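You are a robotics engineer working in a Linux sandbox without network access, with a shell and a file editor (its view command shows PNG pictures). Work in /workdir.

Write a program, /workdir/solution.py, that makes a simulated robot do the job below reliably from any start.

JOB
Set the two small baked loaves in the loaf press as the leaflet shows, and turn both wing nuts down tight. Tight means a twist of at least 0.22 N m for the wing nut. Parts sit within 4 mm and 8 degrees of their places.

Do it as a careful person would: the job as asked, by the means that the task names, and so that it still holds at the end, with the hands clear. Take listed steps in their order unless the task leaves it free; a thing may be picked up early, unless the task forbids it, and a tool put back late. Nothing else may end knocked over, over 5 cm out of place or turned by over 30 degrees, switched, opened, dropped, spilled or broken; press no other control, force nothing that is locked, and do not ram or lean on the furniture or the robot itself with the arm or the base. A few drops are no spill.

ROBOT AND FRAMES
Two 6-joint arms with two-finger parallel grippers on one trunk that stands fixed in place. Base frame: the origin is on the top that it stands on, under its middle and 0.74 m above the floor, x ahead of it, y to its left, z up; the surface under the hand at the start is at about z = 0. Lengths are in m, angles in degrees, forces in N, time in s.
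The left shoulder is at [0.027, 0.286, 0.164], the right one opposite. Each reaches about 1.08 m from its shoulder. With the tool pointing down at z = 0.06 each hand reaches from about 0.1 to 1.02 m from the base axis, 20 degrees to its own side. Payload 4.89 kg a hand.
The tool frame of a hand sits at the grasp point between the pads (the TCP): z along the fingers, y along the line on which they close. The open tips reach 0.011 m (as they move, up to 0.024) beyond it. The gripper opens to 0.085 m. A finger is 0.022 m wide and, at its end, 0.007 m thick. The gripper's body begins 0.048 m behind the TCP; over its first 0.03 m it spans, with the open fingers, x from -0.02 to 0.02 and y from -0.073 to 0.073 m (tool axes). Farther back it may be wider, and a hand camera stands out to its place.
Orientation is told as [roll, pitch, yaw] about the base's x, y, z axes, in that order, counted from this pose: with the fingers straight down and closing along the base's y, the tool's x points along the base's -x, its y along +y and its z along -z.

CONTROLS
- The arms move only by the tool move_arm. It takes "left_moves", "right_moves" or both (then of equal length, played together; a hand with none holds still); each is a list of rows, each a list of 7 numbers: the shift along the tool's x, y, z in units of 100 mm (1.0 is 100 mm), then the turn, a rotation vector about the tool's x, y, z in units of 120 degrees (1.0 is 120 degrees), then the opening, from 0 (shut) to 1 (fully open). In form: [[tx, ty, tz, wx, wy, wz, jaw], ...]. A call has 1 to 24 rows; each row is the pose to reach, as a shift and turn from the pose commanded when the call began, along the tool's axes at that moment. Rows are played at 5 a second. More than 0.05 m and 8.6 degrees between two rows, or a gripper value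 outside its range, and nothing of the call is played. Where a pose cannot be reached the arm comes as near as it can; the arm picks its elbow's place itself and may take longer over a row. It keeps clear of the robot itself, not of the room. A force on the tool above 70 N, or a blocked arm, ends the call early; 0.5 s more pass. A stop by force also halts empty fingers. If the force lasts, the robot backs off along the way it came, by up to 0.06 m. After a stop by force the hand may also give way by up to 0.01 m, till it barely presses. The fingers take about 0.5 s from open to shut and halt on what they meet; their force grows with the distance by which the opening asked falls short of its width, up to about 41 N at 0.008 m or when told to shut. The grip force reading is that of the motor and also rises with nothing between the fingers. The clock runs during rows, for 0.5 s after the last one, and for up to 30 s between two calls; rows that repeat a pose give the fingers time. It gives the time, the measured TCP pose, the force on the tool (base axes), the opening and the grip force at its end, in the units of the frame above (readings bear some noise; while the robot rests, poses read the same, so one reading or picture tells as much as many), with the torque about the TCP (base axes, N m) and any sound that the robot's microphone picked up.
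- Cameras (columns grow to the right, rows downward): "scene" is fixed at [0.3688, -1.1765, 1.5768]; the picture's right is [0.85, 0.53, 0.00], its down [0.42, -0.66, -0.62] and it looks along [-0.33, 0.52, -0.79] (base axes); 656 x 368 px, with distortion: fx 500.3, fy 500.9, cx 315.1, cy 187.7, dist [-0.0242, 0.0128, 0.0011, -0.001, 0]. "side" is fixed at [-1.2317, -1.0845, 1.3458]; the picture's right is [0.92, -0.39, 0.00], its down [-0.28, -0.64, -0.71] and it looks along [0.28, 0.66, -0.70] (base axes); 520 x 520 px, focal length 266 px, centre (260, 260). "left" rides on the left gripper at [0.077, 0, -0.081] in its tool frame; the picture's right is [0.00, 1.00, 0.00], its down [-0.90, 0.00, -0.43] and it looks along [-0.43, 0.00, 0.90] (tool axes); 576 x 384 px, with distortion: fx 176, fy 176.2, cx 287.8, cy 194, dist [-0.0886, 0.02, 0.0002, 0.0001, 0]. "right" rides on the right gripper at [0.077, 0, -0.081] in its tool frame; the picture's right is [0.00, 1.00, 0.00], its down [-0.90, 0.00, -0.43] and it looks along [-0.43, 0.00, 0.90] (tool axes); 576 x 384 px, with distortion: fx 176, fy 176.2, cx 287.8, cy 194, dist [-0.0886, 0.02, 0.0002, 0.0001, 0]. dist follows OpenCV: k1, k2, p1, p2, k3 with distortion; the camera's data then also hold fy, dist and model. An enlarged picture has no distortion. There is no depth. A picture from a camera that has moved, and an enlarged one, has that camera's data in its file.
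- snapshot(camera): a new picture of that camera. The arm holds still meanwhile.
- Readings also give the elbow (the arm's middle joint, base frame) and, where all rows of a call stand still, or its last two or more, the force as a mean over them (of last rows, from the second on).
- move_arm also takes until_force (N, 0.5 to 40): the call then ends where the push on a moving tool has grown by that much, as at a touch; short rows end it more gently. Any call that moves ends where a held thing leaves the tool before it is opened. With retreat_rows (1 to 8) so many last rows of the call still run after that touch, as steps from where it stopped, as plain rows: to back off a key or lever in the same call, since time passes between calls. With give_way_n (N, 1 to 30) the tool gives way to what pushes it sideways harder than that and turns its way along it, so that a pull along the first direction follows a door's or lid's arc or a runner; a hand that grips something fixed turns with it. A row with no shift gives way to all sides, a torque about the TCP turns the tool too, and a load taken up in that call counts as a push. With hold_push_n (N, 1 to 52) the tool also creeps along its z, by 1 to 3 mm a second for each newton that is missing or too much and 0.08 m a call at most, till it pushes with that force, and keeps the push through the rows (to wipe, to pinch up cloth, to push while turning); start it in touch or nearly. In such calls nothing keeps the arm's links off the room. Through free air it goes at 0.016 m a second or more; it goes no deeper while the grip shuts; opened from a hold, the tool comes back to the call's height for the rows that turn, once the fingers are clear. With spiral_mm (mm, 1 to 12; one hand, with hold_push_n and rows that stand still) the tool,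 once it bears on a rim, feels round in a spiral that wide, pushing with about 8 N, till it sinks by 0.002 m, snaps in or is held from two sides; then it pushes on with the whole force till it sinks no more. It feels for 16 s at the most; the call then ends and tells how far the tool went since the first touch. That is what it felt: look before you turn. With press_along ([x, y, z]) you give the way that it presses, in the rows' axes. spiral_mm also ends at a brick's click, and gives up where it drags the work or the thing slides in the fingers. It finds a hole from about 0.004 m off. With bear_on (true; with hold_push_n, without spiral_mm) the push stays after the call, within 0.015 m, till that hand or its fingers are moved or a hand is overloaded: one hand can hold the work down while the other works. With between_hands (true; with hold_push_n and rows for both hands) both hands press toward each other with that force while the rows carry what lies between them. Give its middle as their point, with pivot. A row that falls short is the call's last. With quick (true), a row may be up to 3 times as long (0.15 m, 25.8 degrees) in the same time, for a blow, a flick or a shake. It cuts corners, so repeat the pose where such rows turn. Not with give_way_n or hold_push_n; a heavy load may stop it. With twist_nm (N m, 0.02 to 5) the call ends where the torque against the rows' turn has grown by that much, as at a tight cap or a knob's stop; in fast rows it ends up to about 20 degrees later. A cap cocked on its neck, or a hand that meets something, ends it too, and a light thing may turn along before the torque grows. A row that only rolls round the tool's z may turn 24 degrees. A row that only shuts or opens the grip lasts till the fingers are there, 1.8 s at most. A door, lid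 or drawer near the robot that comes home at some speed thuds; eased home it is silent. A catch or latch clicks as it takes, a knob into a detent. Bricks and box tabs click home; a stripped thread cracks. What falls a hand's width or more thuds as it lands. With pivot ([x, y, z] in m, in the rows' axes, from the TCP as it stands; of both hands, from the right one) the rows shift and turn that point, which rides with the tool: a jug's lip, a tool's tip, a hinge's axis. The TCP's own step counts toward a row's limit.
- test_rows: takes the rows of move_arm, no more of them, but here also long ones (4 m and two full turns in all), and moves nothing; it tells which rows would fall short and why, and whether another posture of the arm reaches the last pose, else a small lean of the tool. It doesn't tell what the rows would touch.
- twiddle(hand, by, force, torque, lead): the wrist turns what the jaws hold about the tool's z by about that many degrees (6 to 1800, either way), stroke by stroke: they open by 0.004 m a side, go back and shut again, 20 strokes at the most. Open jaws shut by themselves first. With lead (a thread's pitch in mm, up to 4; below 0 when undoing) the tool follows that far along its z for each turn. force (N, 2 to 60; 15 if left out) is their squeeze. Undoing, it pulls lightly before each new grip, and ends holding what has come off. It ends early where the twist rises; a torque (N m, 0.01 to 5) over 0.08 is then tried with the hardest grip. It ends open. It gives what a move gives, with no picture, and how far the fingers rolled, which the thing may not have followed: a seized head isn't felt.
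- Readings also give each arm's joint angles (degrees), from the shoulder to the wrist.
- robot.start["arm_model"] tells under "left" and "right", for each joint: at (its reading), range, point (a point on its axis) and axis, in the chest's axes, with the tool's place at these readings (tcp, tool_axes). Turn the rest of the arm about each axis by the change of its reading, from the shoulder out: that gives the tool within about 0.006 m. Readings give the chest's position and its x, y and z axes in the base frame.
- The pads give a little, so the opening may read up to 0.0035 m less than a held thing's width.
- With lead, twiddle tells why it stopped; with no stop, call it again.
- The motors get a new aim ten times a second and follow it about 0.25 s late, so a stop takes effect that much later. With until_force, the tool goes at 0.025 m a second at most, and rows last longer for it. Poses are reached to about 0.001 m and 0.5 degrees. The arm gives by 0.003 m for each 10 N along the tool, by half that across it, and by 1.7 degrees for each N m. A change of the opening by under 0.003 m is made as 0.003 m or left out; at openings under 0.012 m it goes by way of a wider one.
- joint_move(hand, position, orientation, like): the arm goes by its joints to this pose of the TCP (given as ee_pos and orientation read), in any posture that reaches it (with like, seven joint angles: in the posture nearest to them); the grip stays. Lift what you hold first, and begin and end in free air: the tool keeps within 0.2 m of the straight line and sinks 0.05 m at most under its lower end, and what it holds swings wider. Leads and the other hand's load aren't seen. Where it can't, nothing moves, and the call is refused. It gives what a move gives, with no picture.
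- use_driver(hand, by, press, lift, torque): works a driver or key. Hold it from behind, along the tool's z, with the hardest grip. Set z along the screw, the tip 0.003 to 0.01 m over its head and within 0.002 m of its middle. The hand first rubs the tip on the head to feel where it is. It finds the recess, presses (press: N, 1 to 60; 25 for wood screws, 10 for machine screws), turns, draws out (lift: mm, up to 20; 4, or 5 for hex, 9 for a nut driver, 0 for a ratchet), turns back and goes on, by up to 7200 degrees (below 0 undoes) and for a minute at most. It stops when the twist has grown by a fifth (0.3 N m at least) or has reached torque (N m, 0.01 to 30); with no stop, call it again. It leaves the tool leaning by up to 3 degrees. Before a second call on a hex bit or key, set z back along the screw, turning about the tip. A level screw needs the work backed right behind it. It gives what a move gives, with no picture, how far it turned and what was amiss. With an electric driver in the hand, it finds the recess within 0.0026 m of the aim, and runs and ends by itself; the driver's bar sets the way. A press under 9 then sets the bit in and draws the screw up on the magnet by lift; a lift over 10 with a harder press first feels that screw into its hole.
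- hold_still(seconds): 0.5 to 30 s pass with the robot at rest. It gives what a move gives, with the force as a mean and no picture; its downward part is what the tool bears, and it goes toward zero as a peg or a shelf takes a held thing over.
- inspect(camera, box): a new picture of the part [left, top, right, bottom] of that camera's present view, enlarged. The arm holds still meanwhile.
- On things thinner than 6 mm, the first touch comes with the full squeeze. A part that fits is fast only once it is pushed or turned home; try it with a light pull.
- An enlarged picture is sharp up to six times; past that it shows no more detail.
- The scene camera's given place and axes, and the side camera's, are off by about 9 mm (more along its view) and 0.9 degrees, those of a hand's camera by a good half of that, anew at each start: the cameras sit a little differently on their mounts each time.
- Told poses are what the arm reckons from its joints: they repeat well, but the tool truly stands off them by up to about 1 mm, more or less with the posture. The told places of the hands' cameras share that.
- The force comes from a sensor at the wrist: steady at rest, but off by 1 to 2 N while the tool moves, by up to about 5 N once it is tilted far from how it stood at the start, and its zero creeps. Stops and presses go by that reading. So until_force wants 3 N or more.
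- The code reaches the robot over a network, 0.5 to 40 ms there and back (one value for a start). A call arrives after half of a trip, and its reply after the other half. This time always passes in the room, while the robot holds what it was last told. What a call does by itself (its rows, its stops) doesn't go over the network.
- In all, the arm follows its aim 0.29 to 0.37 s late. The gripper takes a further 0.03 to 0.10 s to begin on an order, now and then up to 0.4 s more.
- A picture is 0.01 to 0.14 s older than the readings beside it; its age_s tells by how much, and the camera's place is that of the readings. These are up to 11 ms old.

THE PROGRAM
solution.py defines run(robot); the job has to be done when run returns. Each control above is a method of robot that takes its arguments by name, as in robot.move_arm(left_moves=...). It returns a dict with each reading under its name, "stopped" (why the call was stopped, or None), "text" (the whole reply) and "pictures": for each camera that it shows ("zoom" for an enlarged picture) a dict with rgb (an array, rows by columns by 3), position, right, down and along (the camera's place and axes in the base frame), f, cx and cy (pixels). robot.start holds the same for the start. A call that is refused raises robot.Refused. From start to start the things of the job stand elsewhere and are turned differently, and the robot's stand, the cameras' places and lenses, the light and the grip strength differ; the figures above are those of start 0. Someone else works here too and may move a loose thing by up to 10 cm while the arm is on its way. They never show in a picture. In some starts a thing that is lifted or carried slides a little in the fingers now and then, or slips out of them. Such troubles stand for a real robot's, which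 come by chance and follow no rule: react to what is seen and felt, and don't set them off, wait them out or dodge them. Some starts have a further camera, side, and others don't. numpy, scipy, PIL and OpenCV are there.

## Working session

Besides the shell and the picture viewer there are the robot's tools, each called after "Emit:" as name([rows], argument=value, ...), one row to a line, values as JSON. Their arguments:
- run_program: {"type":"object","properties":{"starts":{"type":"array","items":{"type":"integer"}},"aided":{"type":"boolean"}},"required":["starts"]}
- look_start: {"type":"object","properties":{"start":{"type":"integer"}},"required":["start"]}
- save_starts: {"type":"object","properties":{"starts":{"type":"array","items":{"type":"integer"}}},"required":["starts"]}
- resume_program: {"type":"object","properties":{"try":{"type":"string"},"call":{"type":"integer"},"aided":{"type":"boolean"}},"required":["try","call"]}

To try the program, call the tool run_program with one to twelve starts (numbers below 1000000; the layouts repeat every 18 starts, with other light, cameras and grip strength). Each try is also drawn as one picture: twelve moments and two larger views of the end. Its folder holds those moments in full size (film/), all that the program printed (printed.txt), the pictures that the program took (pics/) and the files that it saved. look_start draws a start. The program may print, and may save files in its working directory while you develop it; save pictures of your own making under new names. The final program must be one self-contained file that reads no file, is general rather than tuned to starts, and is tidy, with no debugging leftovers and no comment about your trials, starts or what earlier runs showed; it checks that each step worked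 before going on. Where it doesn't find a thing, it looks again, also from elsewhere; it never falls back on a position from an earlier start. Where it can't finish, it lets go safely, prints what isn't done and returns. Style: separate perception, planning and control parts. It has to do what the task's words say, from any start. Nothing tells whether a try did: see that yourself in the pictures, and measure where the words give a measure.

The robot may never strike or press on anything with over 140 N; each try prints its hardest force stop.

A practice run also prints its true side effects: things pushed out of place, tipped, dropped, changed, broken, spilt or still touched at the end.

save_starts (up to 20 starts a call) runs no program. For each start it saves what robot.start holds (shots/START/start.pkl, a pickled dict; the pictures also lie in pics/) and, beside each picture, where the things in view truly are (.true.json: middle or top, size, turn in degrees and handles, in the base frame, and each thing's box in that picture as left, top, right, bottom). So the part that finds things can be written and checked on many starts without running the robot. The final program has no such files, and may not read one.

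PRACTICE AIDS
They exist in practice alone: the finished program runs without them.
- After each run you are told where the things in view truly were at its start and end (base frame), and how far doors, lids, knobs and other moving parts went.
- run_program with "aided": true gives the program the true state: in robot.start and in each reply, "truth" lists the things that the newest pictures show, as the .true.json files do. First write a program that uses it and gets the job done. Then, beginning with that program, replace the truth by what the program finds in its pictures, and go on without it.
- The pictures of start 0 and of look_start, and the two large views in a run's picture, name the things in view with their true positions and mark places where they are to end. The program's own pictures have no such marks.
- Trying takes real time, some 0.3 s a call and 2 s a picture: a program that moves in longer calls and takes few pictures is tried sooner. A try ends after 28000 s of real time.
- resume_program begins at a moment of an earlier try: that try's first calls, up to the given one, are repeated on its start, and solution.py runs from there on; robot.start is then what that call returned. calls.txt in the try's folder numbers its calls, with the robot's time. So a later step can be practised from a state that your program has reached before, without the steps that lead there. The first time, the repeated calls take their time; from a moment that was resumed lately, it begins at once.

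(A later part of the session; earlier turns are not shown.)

```bash
cd /workdir && wc -l src/*.py && cat src/v_handler.py
```

```text
   148 src/a_geometry.py
   313 src/b_edges.py
   103 src/c_shapes.py
   134 src/d_kinds.py
   289 src/e_finder.py
    74 src/f_scene.py
   154 src/l_grips.py
    93 src/m_kinematics.py
   108 src/n_room.py
    33 src/o_paths.py
   293 src/p_planner.py
   153 src/s_arms.py
    50 src/t_mover.py
   165 src/u_surveyor.py
   231 src/v_handler.py
   122 src/w_screwing.py
   158 src/x_job.py
  2621 total


def around(kind, T, border):
    """Corners of a box that holds a part and a border round it."""
    low, high = kind.shape.corners.min(0) - border, kind.shape.corners.max(0) + border
    return transform(T, np.array(list(itertools.product(*zip(low, high)))))


class Handler:
    """Takes parts up and sets them into their seats, one at a time."""

    def __init__(self, mover, surveyor, planner):
        self.mover, self.surveyor, self.planner = mover, surveyor, planner
        self.arms, self.scene = mover.arms, planner.scene
        self.hand = None  # the one that worked last

    def lose(self, thing, why):
        self.scene.lose(thing)
        raise Setback(f"a {thing.kind.name} {why}")

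    def refit(self, thing, earlier=()):
        """Takes a close look at a resting part and corrects its pose."""
        view = self.surveyor.look(self.hand, around(thing.kind, thing.pose, 10 * MM))
        hold = thing.resting_belief()
        fit = self.scene.fitted(thing, [view], thing.pose, 4 * MM, hold)
        if fit.score < thing.kind.least_score:
            self.scene.refute(thing)
            raise Setback(f"a {thing.kind.name} is not where it was")
        thing.pose = self.scene.fitted(thing, [view, *earlier], fit.pose, 1.5 * MM, hold).pose if earlier else fit.pose
        return view

    def pick(self, transfer):
        hand, thing, grip, stance = transfer.hand, transfer.thing, transfer.grip, transfer.pick
        self.hand, thing.pose = hand, thing.pose @ stance.variant

        def tool(height=0.0):
            return moved(self.planner.as_gripped(thing.kind, thing.pose, grip) @ grip.tool, height * stance.up)

        self.mover.park(other(hand))
        self.arms.opening[hand] = stance.opening
        self.mover.travel(hand, stance.above)
        above = self.refit(thing)
        if distance(tool(), stance.tool) > 5 * MM or turn_between(tool(), stance.tool) > 8:
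            raise Setback(f"a {thing.kind.name} lies otherwise than was planned for")
        self.arms.go(hand, tool(Planner.PICK_RISE - 0.01))
        if self.mover.feel(hand, tool(1.5 * MM), 6, 5 * MM) and distance(self.arms.aim[hand], tool()) > 4.5 * MM:
            raise Setback(f"the fingers met something on the way to a {thing.kind.name}")
        self.arms.settle(hand)
        self.refit(thing, [above])
        self._shut(grip, tool(0.0 if grip.fallen is None else -MM))
        self.mover.load = Load(hand, thing, inverse(tool()) @ thing.pose, grip, transfer)
        self._check_hold()
        self.mover.slide(hand, Planner.FIRST_LIFT * EZ, 0.01)
        self._check_hold()

    def _shut(self, grip, tool):
        """Closes on a soft part just enough to hold it, and on anything else at first gently and then hard."""
        hand = self.hand
        self.arms.go(hand, tool @ shift(z=finger_reach(grip.width) - finger_reach(grip.width + grip.give)))
        if grip.give:
            self.arms.opening[hand] = grip.width
            self.arms.play(hand, [tool] * 3)
        else:
            for opening in (grip.width + 2 * MM, grip.width - 3 * MM, 0.0):
                self.arms.set_jaws(hand, opening)

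    def _look_at_load(self):
        load = self.mover.load
        return self.surveyor.look(load.hand, around(load.thing.kind, load.thing.pose, 8 * MM))

    def _check_hold(self):
        """Makes sure that the jaws are still on the part, and moves its record along with the hand."""
        load = self.mover.load
        thing = load.thing
        thing.pose = self.arms.pose(load.hand) @ load.in_hand
        if load.grip.give:
            held = top_likeness(thing.kind, thing.pose, self._look_at_load()) > 0.35
        elif load.grip.width < 6 * MM:
            held = self._measure_hold(self._look_at_load())
        else:
            held = abs(self.arms.gap(load.hand) - load.grip.width + MM) < 4.5 * MM
        if not held:
            self.mover.load = None
            self.lose(thing, "is not between the fingers")

    def _measure_hold(self, view):
        """Corrects the held part's pose in the hand, also if it has slid. Tells whether it is seen there."""
        load, tool = self.mover.load, view.tool
        thing, guess = load.thing, tool @ load.in_hand
        fit = self.scene.fitted(thing, [view], guess, 2.5 * MM, belief([1.5 * MM, 0.4 * MM, 0.5 * MM], [1.5, 2, 1.5], tool))
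        loose = belief([5 * MM, 0.4 * MM, 5 * MM], [2, 8, 2], tool)
        for x, z in ((0, 0), (0, 5), (0, 10), (5, 2), (-5, 2)):
            slid = self.scene.fitted(thing, [view], moved(guess, tool[:3, :3] @ [x * MM, 0, z * MM]), 5 * MM, loose)
            if slid.score > fit.score + 0.06:
                fit = slid
        if fit.score > thing.kind.least_score:
            thing.pose, load.in_hand = fit.pose, inverse(tool) @ fit.pose
        return fit.score > thing.kind.least_score

    def measure_base(self):
        """Makes sure in a wide view that the base is still there, and corrects its pose."""
        base = self.scene.base
        view = self.surveyor.look(self.hand, around(BASE, base.pose, 10 * MM), tiles=2)
        fit = self.scene.fitted(base, [view], base.pose, 3 * MM, belief([1.5 * MM, 1.5 * MM, 0.15 * MM], [0.1, 0.1, 0.5]))
        if fit.score < BASE.least_score:
            self.lose(base, "is not where it was")
        self.scene.record(base, fit.pose)

    def measure_host(self, seat, view):
        """Corrects the pose of the part that carries a seat, if a close view shows enough of it."""
        play = (0.6 * MM, 0.1) if seat.host is self.scene.base else (1.2 * MM, 0.5)
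        fit = self.scene.fitted(seat.host, [view], seat.host.pose, 2.5 * MM, belief([play[0], play[0], 0.15 * MM], [0.1, 0.1, play[1]]))
        if fit.score > seat.host.kind.least_score:
            self.scene.record(seat.host, fit.pose)

    def _true_grip(self, seat, planned):
        load = self.mover.load
        return replace(planned, tool=inverse(unspun(load.in_hand, inverse(planned.tool)) if seat.any_turn else load.in_hand))

    def place(self, seat, planned, stance):
        """Brings the held part over a seat, lowers it in and lets it go."""
        hand, thing, grip = self.hand, self.mover.load.thing, planned

        def tool(height, aside=(0, 0)):
            return seat.pose @ shift(*aside, height) @ stance.variant @ grip.tool

        try:
            self.mover.travel(hand, stance.above)
        finally:
            self._check_hold()
        if seat.host is not None:
            self.measure_base()
        for hover in (Planner.PLACE_RISE, 12 * MM if grip.give else 6 * MM):
            if hover < Planner.PLACE_RISE:
                self.arms.go(hand, tool(seat.entry + hover), 0.01)
                self.arms.settle(hand)
                self._check_hold()
            target = around(thing.kind, seat.pose @ stance.variant, 12 * MM)
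            view = self.surveyor.look(hand, np.vstack([target, around(thing.kind, thing.pose, 8 * MM)]))
            if not (grip.give or self._measure_hold(view) or seat.host is None):
                raise Setback(f"a {thing.kind.name} is not seen to be held rightly")
            if seat.host is not None:
                self.measure_host(seat, view)
            grip = self._true_grip(seat, planned)
        self.arms.go(hand, tool(seat.entry + hover))
        self._check_hold()
        release = seat.release_height(grip)
        self._insert(seat, tool, release, stance.up)
        self.arms.set_jaws(hand, grip.opening(Planner.RELEASE_SPARE))
        self.mover.load = None
        sunk = min(0.0, (seat.pose @ stance.variant - thing.pose)[:3, 3] @ stance.up)
        thing.pose = thing.kind.landed(moved(thing.pose, sunk * stance.up))
        self.mover.slide(hand, (seat.entry - release + Planner.PLACE_RISE + 0.02) * stance.up, 0.015)
        self.arms.settle(hand)
        if seat.host is not None and not self.finds_seated(seat, thing):
            self.lose(thing, "is not seen in its place")

    def _insert(self, seat, tool, release, up):
        """Lowers the held part to its height of release, feeling round for the way in where it is blocked."""
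        hand = self.hand

        def height():
            return (self.arms.pose(hand) - tool(0))[:3, 3] @ up

        goal = release - 1.5 * MM * seat.firm
        for aside in [(0, 0)] + [way[:2] for size in (2.4, 4.5) for way in ring(size, 0, sides=6)]:
            if any(aside):
                self.arms.go(hand, tool(height() + 2.5 * MM, aside))
                self._check_hold()
            self.mover.feel(hand, tool(goal, aside), 4, 2 * MM)
            self._check_hold()
            if seat.host is None or height() < release + 2 * MM:
                return
        raise Setback(f"a {seat.kind.name} does not go into its place")

    def finds_seated(self, seat, thing):
        """Looks whether a part sits in a seat, and books it there if it does."""
        kind = thing.kind
        upright = [T for T in seat.pose @ kind.symmetries if T[2, 2] > 0]
        seated = unspun(seat.pose, thing.pose) if seat.any_turn else min(upright, key=lambda T: turn_between(T, thing.pose))
        view = self.surveyor.look(self.hand, around(kind, seated, 15 * MM))
        fit = self.scene.fitted(thing, [view], seated, 3 * MM, belief([1.2 * MM, 1.2 * MM, 0.4 * MM], [0.7, 0.7, 3]))
        if fit.score > kind.least_score and top_likeness(kind, fit.pose, view) > 0.4:
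            self.scene.record(thing, fit.pose)
            seat.book(thing)
        return thing.placed

    def look_into(self, seat, thing):
        """Goes to see whether a part that was lost near a seat has ended in it."""
        place = seat.pose[:3, 3] + seat.entry * EZ
        self.hand = HANDS[bool(place[1] < 0)]
        if not self.surveyor.stand_over(self.hand, place, heading(seat.pose[:3, 1] * np.sign(seat.pose[0, 1])), 10, 0.17):
            return False
        self.measure_base()
        return self.finds_seated(seat, thing)

    def unload(self):
        """Tries once more to bring the held part to the seat that it was taken for, or else puts it down."""
        load = self.mover.load
        self.hand, transfer, load.transfer = load.hand, load.transfer, None
        self.mover.park(other(load.hand))
        grip = replace(load.grip, tool=inverse(load.in_hand))
        seats = [transfer.seat] if transfer and transfer.seat.host is not None else []
        reach = self.mover.router.reach(load.hand, [load.thing])
        for seat in itertools.chain(seats, self.planner.dumps(load.thing)):
            stance = self.planner.leaving(reach, seat, grip)
            if stance and self.mover.way(load.hand, stance.above, [stance.tool]):
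                return self.place(seat, grip, stance)
        self._let_down()

    def _let_down(self):
        """Lowers the held part straight down until it meets something, and leaves it there."""
        load = self.mover.load
        self.mover.feel(load.hand, moved(self.arms.aim[load.hand], -EZ * transform(load.thing.pose, load.thing.kind.skin)[:, 2].min()), 4, 5 * MM)
        self._check_hold()
        self.arms.set_jaws(load.hand, load.grip.opening(Planner.RELEASE_SPARE))
        self.mover.load = None
        self.lose(load.thing, "had to be put down where it was")

    def withdraw(self):
        """Frees the working hand after a setback."""
        hand = self.hand
        if hand is None:
            return
        if self.mover.load is None and self.arms.opening[hand] < self.arms.gap(hand) + MM:
            self.arms.set_jaws(hand, self.arms.gap(hand) + 0.012)
        if self.arms.aim[hand][2, 3] < 0.2:
            self.mover.slide(hand, 0.045 * EZ)
        self.arms.settle(hand)
        if self.mover.load:
            self._check_hold()
```

```bash
cd /workdir && cat src/x_job.py
```

```text
# ======================================================================================
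# The job
# ======================================================================================

Step = collections.namedtuple("Step", "name is_done work")


class Job:
    """Always works on the first of the leaflet's steps that is not done, and sets things in order after each setback."""
    ROUNDS = 24

    def __init__(self, robot):
        start = robot.start
        chest = pose(np.array(start["chest axes"]).T, start["chest position"])
        kinematics = {hand: Kinematics(start["arm_model"][hand], chest) for hand in HANDS}
        self.arms = Arms(robot)
        self.scene = Scene([arm.points[0] for arm in kinematics.values()])
        self.planner = Planner(Router(kinematics, self.scene))
        self.mover = Mover(self.arms, self.planner.router)
        self.surveyor = Surveyor(self.mover, {hand: HandCamera(self.arms, hand) for hand in HANDS}, self.scene)
        self.handler = Handler(self.mover, self.surveyor, self.planner)
        self.doubts = collections.Counter()  # how often each part has been gone for with each hand and grip
        self.steps = self._steps()

    def _steps(self):
        base, moulds, plates, sides = self.scene.base, self.scene.of_kind(MOULD), self.scene.of_kind(PLATE), (-1, 1)
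        nuts = [Screwing(self.handler, nut_seat(base, side)) for side in sides]
        return [
            Step("finding the parts", lambda: self.surveyor.calibrated, self.surveyor.survey),
            Step("setting the base level", lambda: base.placed, self._steady_base),
            self._filling("the moulds", [mould_seat(base, side) for side in sides]),
            self._filling("the loaves", [loaf_seat(mould) for mould in moulds]),
            self._filling("the pressing plates", [plate_seat(mould) for mould in moulds]),
            self._filling("the spacers", [spacer_seat(plate) for plate in plates]),
            self._filling("the bar", [bar_seat(base)]),
            self._filling("the washers", [washer_seat(base, side) for side in sides]),
            self._filling("the wing nuts", [nut.seat for nut in nuts]),
            Step("running the wing nuts down", lambda: all(nut.seated for nut in nuts), lambda: min(nuts, key=lambda nut: nut.seated).run_down()),
            Step("tightening the wing nuts", lambda: all(nut.tight for nut in nuts), lambda: min(nuts, key=lambda nut: nut.tight).tighten()),
        ]

    def _filling(self, name, seats):
        return Step(name, lambda: all(seat.thing for seat in seats), lambda: self._fill_one([seat for seat in seats if not seat.thing]))

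    def undone(self):
        return [step for step in self.steps if not step.is_done()]

    def work(self):
        rounds, setbacks, shaken = collections.Counter(), collections.Counter(), False
        while self.undone():
            step = self.undone()[0]
            rounds[step.name] += 1
            if rounds[step.name] > self.ROUNDS:
                raise Unfinished("it has been tried too often")
            try:
                if shaken:
                    self._recover(look_round=setbacks[step.name] % 3 == 0)
                    shaken = False
                if not step.is_done():
                    step.work()
            except (Setback, ArithmeticError, LookupError, ValueError) as setback:
                setbacks[step.name], shaken = setbacks[step.name] + 1, True
                print(f"Setback: {setback}.")

    def _recover(self, look_round):
        self.handler.withdraw()
        if self.surveyor.calibrated:
            if self.scene.base.lost:
                self.surveyor.search(self.scene.base)
            if self.mover.load:
                self.handler.unload()
            if look_round:
                self.surveyor.refresh()

    def _carry_out(self, transfers):
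        """Carries out the first of the transfers for which there are ways. Tells whether there was one."""
        transfer = next(filter(self.mover.rehearses, transfers), None)
        if transfer:
            self.doubts[transfer.thing, transfer.hand, id(transfer.grip)] += 1
            self.handler.pick(transfer)
            self.handler.place(transfer.seat, transfer.grip, transfer.place)
        return transfer is not None

    def _steady_base(self):
        base = self.scene.base
        if base.lost:
            self.surveyor.search(base)
        if not self.planner.base_is_steady(base):
            for transfer in itertools.islice(self.planner.steadyings(base), 1):
                self._make_room(transfer.seat.pose @ transfer.place.variant)
            if self._carry_out(itertools.islice(self.planner.steadyings(base), Planner.CHOICES)):
                self.handler.refit(base)
        self._make_room(base.pose)
        base.placed = True

    def _make_room(self, place):
        """Stands aside the wing nuts that lie so close to the base's place that the filled press would hem them in."""
        slab, standing = BASE.solids[0].at(place), [rest for rest in NUT.landings if rest.tilt < 45]
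        for nut in self.scene.of_kind(NUT):
            if nut.pose is None or sum(self.doubts[key] for key in self.doubts if nut in key) > 3:
                continue
            if nut.lost:
                self.surveyor.search(nut)
            if nut.pose[2, 2] < 0.7 and slab.distances(nut.middle[None])[0] < 0.07:
                self._carry_out(self.planner.removals(nut, standing, [slab]))

    def _fill_one(self, seats):
        """Brings a part on towards one of the empty seats."""
        loose = [thing for thing in self.scene.of_kind(seats[0].kind) if not thing.placed]
        for thing in loose:
            if thing.lost and self._turns_up_seated(thing, seats):
                return

        def cost(transfer):
            doubts = self.doubts[transfer.thing, transfer.hand, id(transfer.grip)]
            return transfer.cost + 0.5 * doubts + 0.2 * (transfer.hand != self.handler.hand)

        if not self._carry_out(self.planner.choices([thing for thing in loose if not thing.lost], seats, cost)):
            for thing in loose:
                self.scene.lose(thing)
            raise Setback(f"no hand can take a {loose[0].kind.name} where it lies")

    def _turns_up_seated(self, thing, seats):
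        """Looks for a lost part, and tells whether it has ended in one of the seats."""
        near = [seat for seat in seats if thing.pose is not None and np.hypot(*(seat.pose[:3, 3] - thing.middle)[:2]) < 0.04]
        if not any(self.handler.look_into(seat, thing) for seat in near):
            self.surveyor.search(thing)
            for seat in seats:
                if seat.holds(thing.pose):
                    seat.book(thing)
        return thing.placed

    def _empty_hand(self):
        if self.mover.load:
            self.mover.load.transfer = None
            self.handler.unload()

    def clear_hands(self):
        """Puts down whatever is held, and takes both hands up out of the way."""
        withdraw = self.handler.withdraw
        for action in (withdraw, self._empty_hand, withdraw, *(functools.partial(self.mover.park, hand) for hand in HANDS)):
            try:
                action()
            except Setback as setback:
                print(f"While clearing the hands: {setback}.")


def run(robot):
    job = Job(robot)
    try:
        job.work()
        print("The loaves are in the press, and both wing nuts are tight.")
    except Unfinished as reason:
        print(f"Not done, because {reason}: {', '.join(step.name for step in job.undone())}.")
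    finally:
        job.clear_hands()
```

```bash
cd /workdir && cat src/l_grips.py
```

```text
# ======================================================================================
# Planning: how each part is held, and where it belongs
# ======================================================================================

def finger_reach(gap):
    """How far the finger tips stand beyond the TCP at an opening."""
    return np.sqrt(0.0575 ** 2 - (gap / 2 - 0.0057) ** 2) - 0.033


@dataclass
class Grip:
    tool: np.ndarray  # the pose of the tool in the part's frame
    width: float      # the opening while it holds the part
    cost: float = 0.0
    give: float = 0.0     # how far a soft part is then squeezed
    fallen: float = None  # for a grip whose finger tips graze the floor: the tilt of the part that it suits

    def opening(self, spare):
        """The opening at which the fingers clear the part by so much."""
        return min(self.width + self.give + spare, FULL_OPENING)

    @property
    def awkwardness(self):
        return self.cost + angle(self.tool[:3, 2], -EZ) / 20

    @property
    def lowest(self):
        """The height of the shut finger tips' lowest corner in the part's frame."""
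        reach = finger_reach(self.width)
        return transform(self.tool, [(x, y * self.width, reach) for x in (-11 * MM, 11 * MM) for y in (-0.5, 0.5)])[:, 2].min()


def grips(width, height, inset, leans, across=(90,), along=0, aside=0, cost=0.0, give=0):
    """Grips whose finger tips reach an inset past a point of the part, with the camera on either side.

    The jaws close at the angles `across` to the part's length, and the tool leans about that line.
    """
    tips = shift(z=inset * MM - finger_reach(width * MM))
    return [Grip(shift(along * MM, aside * MM, height * MM) @ turn(EZ, way - 90) @ turn(EY, lean) @ DOWN @ turn(EZ, side) @ tips,
                 width * MM, cost + 0.3 * (side > 0 and lean > 0), give * MM)
            for way in across for lean in leans for side in (0, 180)]


def grazing_grips(tilt, height, lean, cost):
    """Tip-to-tip grips of a fallen wing nut, which reach down to the floor because a wing's tip lies on it.

    The nut is widest at the given height over the floor; that place comes near the fingers' lowest corners.
    """
    tip = turn(EX, tilt)
    corner = transform(tip, 16.8 * MM * EZ) - MM * np.array([0, max(11 - lean / 2.4, 4.5), height])
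    level = shift(*corner) @ turn(EX, lean) @ shift(y=11 * MM) @ turn(EX, -lean)
    return [Grip(inverse(tip) @ level @ grip.tool, grip.width, grip.cost, fallen=tilt) for grip in grips(42, 0, 0, [lean], (0,), cost=cost)]


def endwise_grips(tilt):
    """Rough grips of a fallen wing nut across its wings, for getting it out of a narrow place."""
    tip = turn(EX, tilt)
    points = transform(tip, NUT.skin)
    middle = shift(0, (points[:, 1].min() + points[:, 1].max()) / 2, points[:, 2].min())
    return [replace(grip, tool=inverse(tip) @ middle @ grip.tool, fallen=tilt) for grip in grips(17, 2.5, 0, [0, 25], cost=8.0)]


GRIPS = {
    "base": grips(66, 20, 1.7, [0]),
    "mould": (grips(57.5, 43, 10, [0, 15, 30]) + grips(57.5, 43, 10, [0, 15, 30], along=20, cost=0.6)
              + grips(57.5, 36, 8, [45, 55], along=27, cost=3.0)                      # standing on its end
              + grips(57.5, 18, 8, [125, 135], along=27, cost=3.0)                    # upside down
              + grips(2.5, 38, 0, [45], across=(0,), along=44.5, aside=10, cost=3.0)  # on its side: by an end wall
              + grips(2.5, 38, 0, [45], across=(0,), along=-44.5, aside=10, cost=3.0)),
    "loaf": (grips(74, 33, 8, [0, 30, 36, 42, 50], across=(0,), give=8) + grips(43, 33, 8, [0, 15, 30], cost=4.0, give=5)
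             + grips(43, 30, 8, [45], along=25, cost=4.0, give=5)),                   # standing on its end
    "plate": (grips(16, 22, 8, [0, 20, 35]) + grips(16, 22, 8, [0, 20, 35], across=(0, 30, 60, 120, 150), cost=0.3)
              + grips(83, 4, 0, [80, 90, 100], across=(0,), cost=4.0)                 # on its knob: by its edges
              + grips(49, 4, 5, [95, 105, 115, 165], along=18, cost=3.0)),
    "spacer": (grips(32, 20, 8, [0, 15, 30, 45, 60, 75, 90])
               + [replace(grip, tool=shift(z=15 * MM) @ turn(EX, 90) @ grip.tool) for grip in grips(30, 0, 6, [0], cost=3.0)]),
    "bar": (grips(32, 8, 5, [0], along=-20)[:1] + grips(32, 8, 5, [0, 15, 30], cost=1.0)
            + grips(32, 8, 5, [0], along=45, cost=2.0) + grips(32, 8, 5, [0], along=-45, cost=2.0)),
    "washer": grips(24, 2, 4.5, [0]) + grips(24, 2, 1.7, [0], cost=1.0) + grips(24, 2, 3.5, [15], cost=1.0),
    "wing nut": (grips(42, 16.8, 10.8, [0], across=(0,)) + grips(42, 16.8, 8, [20, 35], across=(0,))
                 + grazing_grips(90, 8.5, 0, 0.0) + grazing_grips(90, 8.5, 12, 3.0)
                 + grazing_grips(124, 4.2, 20, 0.0) + grazing_grips(124, 4.2, 34, 1.5) + endwise_grips(90) + endwise_grips(124)),
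}
SCREWING_GRIP = GRIPS["wing nut"][0]           # by the tips of the wings
FORK_GRIP = grips(21, 16.8, 6.7, [0])[0]       # loosely astride the wings, which then bear on the fingers' edges


@dataclass(eq=False)
class Seat:
    """The place of a part on the part that carries it. Heights count up from that place."""
    kind: Kind
    host: Thing
    offset: np.ndarray
    entry: float                    # the height at which the part first meets its guide
    release: float = 0.0            # the height at which it is let go
    finger_floor: float = -np.inf   # the height below which the finger tips find no room
    firm: bool = True               # whether it may be pressed into place
    any_turn: bool = False          # whether the part's turn about its own z is of no matter
    ways: np.ndarray = None         # its allowed poses there, if not the upright ones
    thing: Thing = None             # the part that has been put there

    @property
    def pose(self):
        return self.offset if self.host is None else self.host.pose @ self.offset

    @property
    def variants(self):
        """All the poses, in the seat's frame, in which the part is rightly placed."""
        if self.ways is not None:
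            return self.ways
        if self.any_turn and not self.kind.is_round:
            return np.array([turn(EZ, yaw) for yaw in range(0, 360, 15)])
        return self.kind.symmetries

    def holds(self, T):
        """Whether a part with this pose sits in the seat."""
        return any(distance(T, right) < 3 * MM and turn_between(T, right) < 10 for right in self.pose @ self.variants)

    def book(self, thing):
        self.thing, thing.placed = thing, True

    def release_height(self, grip):
        return max(self.release, self.finger_floor - grip.lowest)


def mould_seat(base, side):
    return Seat(MOULD, base, shift(side * SEAT_X * MM, 0, SEAT_Z * MM), entry=4 * MM)


def loaf_seat(mould):
    return Seat(LOAF, mould, shift(z=3 * MM), entry=51 * MM, finger_floor=53 * MM, firm=False)


def plate_seat(mould):
    return Seat(PLATE, mould, shift(z=43 * MM), entry=11 * MM, release=2 * MM, firm=False)


def spacer_seat(plate):
    return Seat(SPACER, plate, shift(z=8 * MM), entry=21 * MM, release=2.5 * MM, firm=False, any_turn=True)


def bar_seat(base):
    return Seat(BAR, base, shift(z=SHOULDER_Z * MM), entry=(STUD_TOP_Z - SHOULDER_Z) * MM)


def washer_seat(base, side):
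    return Seat(WASHER, base, shift(side * STUD_X * MM, 0, 114 * MM), entry=(STUD_TOP_Z - 114) * MM, finger_floor=1.5 * MM, any_turn=True)


def nut_seat(base, side):
    """Where a wing nut rests on the first thread of a stud, before it is turned."""
    return Seat(NUT, base, shift(side * STUD_X * MM, 0, 125 * MM), entry=(STUD_TOP_Z - 125) * MM, release=1.5 * MM, any_turn=True)
```

```bash
cd /workdir && cat src/e_finder.py src/f_scene.py
```

```text
# ======================================================================================
# Perception: finding the board and the parts
# ======================================================================================

def square(point, reach):
    """The region (x from, x to, y from, y to) round a point."""
    return point[0] - reach, point[0] + reach, point[1] - reach, point[1] + reach


class Plan:
    """A level grid over a region, on which views can be laid together."""

    def __init__(self, region, step):
        self.step = step
        self.x, self.y = np.meshgrid(np.arange(*region[:2], step), np.arange(*region[2:], step))

    def points(self, z):
        return np.stack([self.x, self.y, z + 0 * self.x], -1)

    def cells(self, points):
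        """The rows and the columns of points."""
        return tuple(np.rint((points[..., k] - grid[0, 0]) / self.step).astype(int) for k, grid in ((1, self.y), (0, self.x)))

    def material(self, views, name, z, besides=()):
        """The mean likelihood of a material at a height, leaving out the pixels of some known parts."""
        total, count = np.zeros(self.x.shape, np.float32), np.zeros(self.x.shape, np.float32)
        for view in views:
            pixels = view.project(self.points(z))[0]
            known = sum((view.silhouette(thing.kind.shape, thing.pose) for thing in besides), np.zeros_like(view.filled, np.uint8))
            shown = sample((view.open_pixels() & (cv2.dilate(known, np.ones((5, 5))) == 0)).astype(np.uint8), pixels) > 0
            total += shown * sample(view.material(name), pixels)
            count += shown
        return total / np.maximum(count, 1)

    def stencil(self, shape, T, band):
        """A filter that takes the mean over a shape's footprint, less the mean over a band round it."""
        half = int((np.abs(transform(T, shape.corners)[:, :2]).max() + band) / self.step) + 2
        inside = np.zeros((2 * half + 1, 2 * half + 1), np.uint8)
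        for piece in shape.pieces:
            outline = np.rint(8 * (transform(T, piece)[:, :2] / self.step + half)).astype(np.int32)
            cv2.fillConvexPoly(inside, cv2.convexHull(outline), 1, shift=3)
        around = band_round(inside, band / self.step)
        return (inside / inside.sum() - around / around.sum()).astype(np.float32)


def band_round(mask, width):
    gaps = cv2.distanceTransform(1 - mask, cv2.DIST_L2, 3)
    return (gaps > 0) & (gaps <= max(width, 1.5))


def lone_peaks(image, reach):
    """How far each peak of an image stands out from whatever runs on for a reach to two opposite sides."""
    ways = ring(2 * reach / MM, 0, sides=24)[:12, :2].round()
    stripes = np.max([np.minimum(*(ndimage.shift(image, side * way, order=0) for side in (-1, 1))) for way in ways], 0)
    return (image - stripes.clip(0)) * (image == ndimage.maximum_filter(image, 7))


def board_hue(views):
    """The hue of the green board as one camera shows it."""
    hues = np.vstack([view.hues()[view.filled][::23] for view in views])
    green = np.array(PLAIN_GREEN)
    for reach in (0.22, 0.15, 0.1, 0.1):
        near = np.linalg.norm(hues - green, axis=1) < reach
        if near.any():
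            green = np.median(hues[near], 0)
    return green


def find_board(views, region):
    """The pose of the green board, with its y pointing away from the robot, or None."""
    plan = Plan(region, 3 * MM)
    height = 2 * BOARD_SOLID.half[2]
    green = ndimage.binary_opening(plan.material(views, "green", height) > 0.6, iterations=3)
    if green.sum() * plan.step ** 2 < BOARD_SOLID.half[0] * BOARD_SOLID.half[1]:
        return None
    corners = cv2.boxPoints(cv2.minAreaRect(np.c_[plan.x[green], plan.y[green]].astype(np.float32))).astype(float)
    length = max(corners[1] - corners[0], corners[2] - corners[1], key=np.linalg.norm)
    guess = shift(*corners.mean(0)) @ turn(EZ, heading(length * -np.sign(length[1])))
    return fit_shape(BOARD_SHAPE, guess, views, 14 * MM, belief([0.02, 0.02, 1e-6], [1e-4, 1e-4, 3]), 0.8 * MM).pose


def find_leaflet(views, board):
    """The pose of the leaflet that stands behind the board."""
    hold = belief([0.03, 0.03, 1e-6], [1e-4, 1e-4, 3])
    fits = [fit_shape(LEAFLET_SHAPE, board @ shift(x=along) @ LEAFLET_BEHIND_BOARD, views, 16 * MM, hold, 1 * MM)
            for along in (0, -0.025, 0.025)]
    return max(fits, key=lambda fit: fit.score).pose


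class Ground:
    """The table top and solids on it, on which parts come to rest."""
    TIPPINGS = [np.array([np.eye(3)] + [turn(axis, step)[:3, :3] for axis in ring(2000, 0, sides=24)]) for step in (8, 8, 8, 8, 4, 2, 1)]

    def __init__(self, solids):
        self.solids = solids

    def heights(self, points):
        """The height of the topmost surface at the place of each point."""
        heights = np.zeros(points.shape[:-1])
        for solid in self.solids:
            near = ((points[..., :2] > solid.low[:2]) & (points[..., :2] < solid.high[:2])).all(-1)
            if near.any():
                heights[near] = np.maximum(heights[near], solid.tops(points[near]))
        return heights

    def gap(self, kind, T):
        """How far a part stays from all that could carry it; below zero where it is sunk into something."""
        points = transform(T, kind.surface)
        near = [solid for solid in self.solids if (solid.low < points.max(0) + 0.02).all() and (solid.high > points.min(0) - 0.02).all()]
        return min([points[:, 2].min()] + [solid.distances(points).min() for solid in near])

    def level(self, kind, T):
        """The pose of a part that is set down, without tipping, on what is under its middle."""
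        return moved(T, EZ * (self.heights(transform(T, [kind.middle]))[0] - transform(T, kind.skin)[:, 2].min()))

    def resting(self, kind, T):
        """The poses in which a part may come to rest at a place: level, and tipped over whatever is uneven there."""
        poses, centre = [self.level(kind, T)], transform(T, kind.centre)
        plan = Plan(square(centre, 1.5 * kind.radius + 0.02), max(1.5 * MM, kind.radius / 60))
        relief, points = ndimage.maximum_filter(self.heights(plan.points(0)), 2), transform(T, kind.surface)
        if np.ptp(relief[plan.cells(points + 5 * MM * unit(points - centre))]) < MM:
            return poses
        for pivot in centre + np.vstack([0 * EZ, ring(min(kind.radius / 3 / MM, 16), 0, sides=6)]):
            R = np.eye(3)
            for tippings in self.TIPPINGS:
                tipped = pivot * [1, 1, 0] + (points - pivot) @ (tippings @ R).swapaxes(1, 2)
                lifts = (relief[plan.cells(tipped)] - tipped[..., 2]).max(1)
                R = tippings[(lifts + 1e-6 * np.sign(np.arange(len(lifts)))).argmin()] @ R
            settled = pose(R, (*pivot[:2], lifts.min())) @ shift(*-pivot) @ T
            if all(turn_between(settled, known) > 5 or distance(settled, known) > 4 * MM for known in poses):
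                poses.append(settled)
        return poses


def colour_contrast(kind, T, views):
    """How much more of the part's material its silhouette holds than a band round it."""
    contrasts = []
    for view in views:
        pixels, depth = view.project(transform(T, kind.shape.corners))
        band = 4 * MM * view.f / depth.mean()
        low, high = (np.clip(end, 0, view.size).astype(int) for end in (pixels.min(0) - band, pixels.max(0) + band + 2))
        if (high - low).min() > 4:
            window = np.s_[low[1]:high[1], low[0]:high[0]]
            inside, shown = view.silhouette(kind.shape, T, low, high - low), view.open_pixels()[window]
            likely = view.material(kind.material)[window]
            within, around = likely[shown & (inside > 0)], likely[shown & band_round(inside, band)]
            if len(around) > 20 and len(within) > 0.3 * inside.sum() > 0:
                contrasts.append(within.mean() - around.mean())
    return float(np.mean(contrasts)) if contrasts else 0.0


def top_likeness(kind, T, view):
    """How well the colours on top of an upright part suit its material."""
    body = kind.shape.pieces[0]
    probes = transform(T, np.c_[0.75 * body[:, :2], np.full(len(body), body[:, 2].max())])
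    probes = probes[view.sees(probes)]
    return float(sample(view.material(kind.material), view.project(probes)[0][None]).mean()) if len(probes) else 0.0


def resting_belief(T, level, rolls=False, spread=8 * MM):
    """What is known beforehand of a part that rests at about a pose."""
    hold = belief([spread, spread, 0.15 * MM], [0.15, 0.15, 20]) if level else belief([spread, spread, 4 * MM], [7, 7, 20])
    if rolls and level:
        axis = T[:3, 2]
        hold[3:, 3:] = belief(1, [0.7, 15, 20], pose(np.c_[unit(np.cross(axis, EZ)), axis, EZ]))[3:, 3:]
    return hold


def hollowness(walls, T, views):
    """Above zero where the edges inside a hollow part are seen, and below zero where they ought to be but are not."""
    matches = [EdgeMatch(view, walls, T, 3 * MM) for view in views]
    return sum((match.pull(T, 1.2 * MM)[4] - 0.25).sum() for match in matches if match.count) / (len(views) * len(walls.samples))


def judged(kind, fit, views):
    """A fit whose score also counts what is seen within its silhouette."""
    if fit.score == 0:
        return fit
    inner = 0.0 if kind.walls is None else hollowness(kind.walls, fit.pose, views)
    colour = min(1.0, colour_contrast(kind, fit.pose, views) / 0.8)
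    return replace(fit, score=(0.6 * fit.score + 0.4 * colour + 0.7 * inner) * min(1.0, 0.5 + fit.seen))


class Finder:
    """Searches views of a region for the parts of one kind: first by colour and footprint, then by their edges."""
    HOPELESS_SCORE, GOOD_SCORE, SURE_SCORE = 0.3, 0.45, 0.68
    LEAST_CONTRAST = 0.12

    def __init__(self, kind, views, region, scene):
        self.kind, self.views, self.region, self.scene = kind, views, region, scene
        self.floor, self.heap, self.world = scene.floor(), scene.heap(), Ground(scene.solids())
        self.least_score = self.HOPELESS_SCORE if kind is BASE else self.GOOD_SCORE  # much of the base may be covered

    def find(self, count):
        """The poses of up to count parts besides the known ones, the surest first."""
        alike = [thing for thing in self.scene.known() if thing.kind.material == self.kind.material]
        usual, unusual = ([rest for rest in self.kind.rests if rest.usual == usual] for usual in (True, False))
        piled = [rest for rest in self.kind.rests if not rest.raised]
        fits = []
        for rests, ground, besides in ((usual, self.floor, alike), (unusual, self.floor, alike), (piled, self.heap, ())):
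            places = itertools.islice(self._places(rests, ground, besides), count + 4)
            while len(self._apart(fits, self.SURE_SCORE)) < count and rests and (guesses := next(places, None)):
                fits.append(self._best_fit(guesses, ground))
        return self._apart(fits, self.least_score)[:count]

    def rough_pose(self):
        """Where the colours alone put an upright part, or None."""
        guesses = next(self._places(self.kind.rests[:1], self.floor, ()), None)
        return self.floor.level(self.kind, guesses[0][1]) if guesses else None

    def misses(self, thing):
        """Whether the views show the place of a known part, and the part is not there."""
        (x, y, _), views = thing.middle, self._showing(thing.middle)
        if not (views and self.region[0] < x < self.region[1] and self.region[2] < y < self.region[3]):
            return False
        fit = self.scene.fitted(thing, views, thing.pose, 4 * MM, thing.resting_belief())
        return fit.seen > 0.3 and judged(self.kind, fit, views).score < self.least_score

    def _showing(self, point):
        return [view for view in self.views if view.covers(view.project(point)[0])]

    def _apart(self, fits, least_score):
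        """The poses of the good fits, the best first, without those that lie in the place of a known or a better one."""
        middles, poses = [thing.middle for thing in self.scene.known() if thing.kind is self.kind], []
        for fit in sorted(fits, key=lambda fit: -fit.score):
            middle = transform(fit.pose, self.kind.middle)
            if fit.score > least_score and all(np.hypot(*(middle - taken)[:2]) > min(0.6 * self.kind.radius, 0.03) for taken in middles):
                middles.append(middle)
                poses.append(fit.pose)
        return poses

    def _places(self, rests, ground, besides):
        """For one place after the other, the likeliest first: the (rest, pose) guesses that suit the colours there."""
        kind = self.kind
        plan = Plan(self.region, 3 * MM if kind.radius > 0.04 else 1.5 * MM)
        relief, guesses, responses = ground.heights(plan.points(0)), [], []
        for rest in rests:
            height = np.ptp(transform(rest.tip, kind.shape.pieces[0])[:, 2])
            likely = plan.material(self.views, kind.material, relief + rest.raised + kind.colour_level * height, besides)
            for yaw in np.arange(0, max(rest.period, 1), kind.yaw_step):
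                guesses.append((rest, kind.lying(rest, yaw)))
                responses.append(cv2.filter2D(likely, -1, plan.stencil(kind.shape, guesses[-1][1], 8 * MM)))
        responses = np.array(responses)
        peaks = lone_peaks(responses.max(0), 1.6 * kind.radius / plan.step)
        peaks *= Ground(self.scene.furniture()).heights(plan.points(0)) == 0
        while peaks.max() > self.LEAST_CONTRAST:
            peak = np.unravel_index(peaks.argmax(), peaks.shape)
            gaps = np.hypot(plan.x - plan.x[peak], plan.y - plan.y[peak])
            near = gaps < 8 * MM
            local, x, y = responses[:, near], plan.x[near], plan.y[near]
            order = np.argsort(-local.max(1))
            if kind.radius > 0.04:
                order = [k for rest in rests for k in [k for k in order if guesses[k][0] is rest][:3]]
            yield [(guesses[k][0], shift(x[local[k].argmax()], y[local[k].argmax()]) @ guesses[k][1]) for k in order]
            peaks[gaps < min(1.2 * kind.radius, 0.05)] = 0

    def _best_fit(self, guesses, ground):
        """The best fit from the guesses at one place; a doubtful one is tried again from all round it."""
        views = self._showing(guesses[0][1][:3, 3]) or self.views
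        for view in views:
            view.blockers = []
        tried = sorted(((self._rested_fit(rest, guess, ground, views), rest, guess) for rest, guess in guesses),
                       key=lambda entry: entry[0].score)
        best = tried[-1][0]
        for _, rest, guess in {id(entry[1]): entry for entry in tried}.values():
            for way in ring(16, 0, sides=6):
                if self.HOPELESS_SCORE < best.score < self.SURE_SCORE:
                    best = max(best, self._rested_fit(rest, moved(guess, way), ground, views), key=lambda fit: fit.score)
        return best

    def _rested_fit(self, rest, guess, ground, views):
        fits = []
        for T in ground.resting(self.kind, guess):
            level = turn_between(T, guess) < 0.5
            hold = resting_belief(T, level, rest.rolls)
            fit = fit_shape(self.kind.shape, moved(T, EZ * rest.raised), views, 6 * MM, hold)
            if fit.score > self.HOPELESS_SCORE and not level:
                fit = fit_shape(self.kind.shape, fit.pose, views, 5 * MM, hold)
            fit = judged(self.kind, fit, views)
            fits.append(replace(fit, score=fit.score - self._doubt(rest, fit.pose)))
        return max(fits, key=lambda fit: fit.score)

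    def _doubt(self, rest, T):
        """What speaks against a pose: that it is rare, that nothing carries it, or that a close look has refuted it."""
        unsupported = 0.0 if rest.raised else np.clip(abs(self.world.gap(self.kind, T)) / MM - 2.5, 0, 10)
        refutations = sum(self.kind.is_alike(T, refuted) for thing in self.scene.of_kind(self.kind) for refuted in thing.refuted)
        return 0.04 * (not rest.usual) + 0.03 * unsupported + 0.08 * refutations


class Scene:
    """What is known of the work place: the robot's stand, the board, the leaflet and the parts."""
    REGION = (0.05, 0.64, -0.5, 0.54)
    SURROUNDINGS = [drum_solid(100, 0, 1200),                    # the robot's mast
                    box_solid(2000, 800, 0, 200, y=1050),        # the counter to the left, with its things
                    box_solid(400, 3000, 0, 1200, x=1050)]       # the wall ahead
    LOOSE_HEIGHT, PRESS_HEIGHT, LEAFLET_HEIGHT = 0.075, 0.17, 0.28

    def __init__(self, feet):
        self.fixtures = self.SURROUNDINGS + [drum_solid(165, 0, 55).at(shift(*foot[:2])) for foot in feet]
        self.board = self.leaflet = None
        self.pegs = []  # those of the board, on which the washers lie
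        self.things = [Thing(kind, lost=True) for kind in KINDS for _ in range(kind.count)]
        self.base = self.of_kind(BASE)[0]

    def of_kind(self, kind):
        return [thing for thing in self.things if thing.kind is kind]

    def known(self, without=()):
        return [thing for thing in self.things if not thing.lost and thing not in without]

    def unknown_height(self):
        """The height under which things may stand that are not where they are thought to be."""
        return self.LEAFLET_HEIGHT if self.leaflet is None else self.PRESS_HEIGHT if self.base.lost else self.LOOSE_HEIGHT

    def furniture(self):
        """The solids that have nothing to do with the job."""
        return self.fixtures + ([] if self.leaflet is None else [LEAFLET_SOLID.at(self.leaflet)])

    def bodies(self, without=()):
        """The solids of the parts and of the pegs."""
        return self.pegs + [solid for thing in self.known(without) for solid in thing.solids()]

    def floor(self):
        """The table and the bare board."""
        return Ground([] if self.board is None else [BOARD_SOLID.at(self.board)])

    def heap(self, without=()):
        """The table with the board and all that lies on them."""
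        return Ground(self.floor().solids + self.bodies(without))

    def solids(self, without=()):
        return self.furniture() + self.heap(without).solids

    def fitted(self, thing, views, guess, reach, hold):
        """A fit of a part's pose that leaves out the edges which other parts hide."""
        for view in views:
            view.blockers = [(near.kind.walls or near.kind.shape, near.pose) for near in self.known([thing])
                             if distance(near.pose, guess) < near.kind.radius + thing.kind.radius + 0.1]
        fit = fit_shape(thing.kind.shape, guess, views, reach, hold)
        if thing.kind.is_round:
            fit.pose = unspun(fit.pose, guess)
        return fit

    def refute(self, thing):
        """Notes that a close look has not shown a part in the pose on record."""
        thing.refuted += (thing.pose,)
        self.lose(thing)

    def lose(self, thing):
        """Marks a part as one to be searched for. What has been placed on the base is lost along with it."""
        for other_thing in self.things:
            other_thing.lost |= other_thing is thing or (thing is self.base and other_thing.placed)

    def record(self, thing, T):
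        """Notes where a part has been found. What has been placed on the base has moved along with it."""
        if thing is self.base and thing.pose is not None:
            T = min(T @ BASE.symmetries, key=lambda variant: turn_between(variant, thing.pose))
            for rider in self.things:
                if rider.placed and rider is not thing:
                    rider.pose, rider.lost = T @ inverse(thing.pose) @ rider.pose, False
        thing.pose, thing.lost = T, False
```

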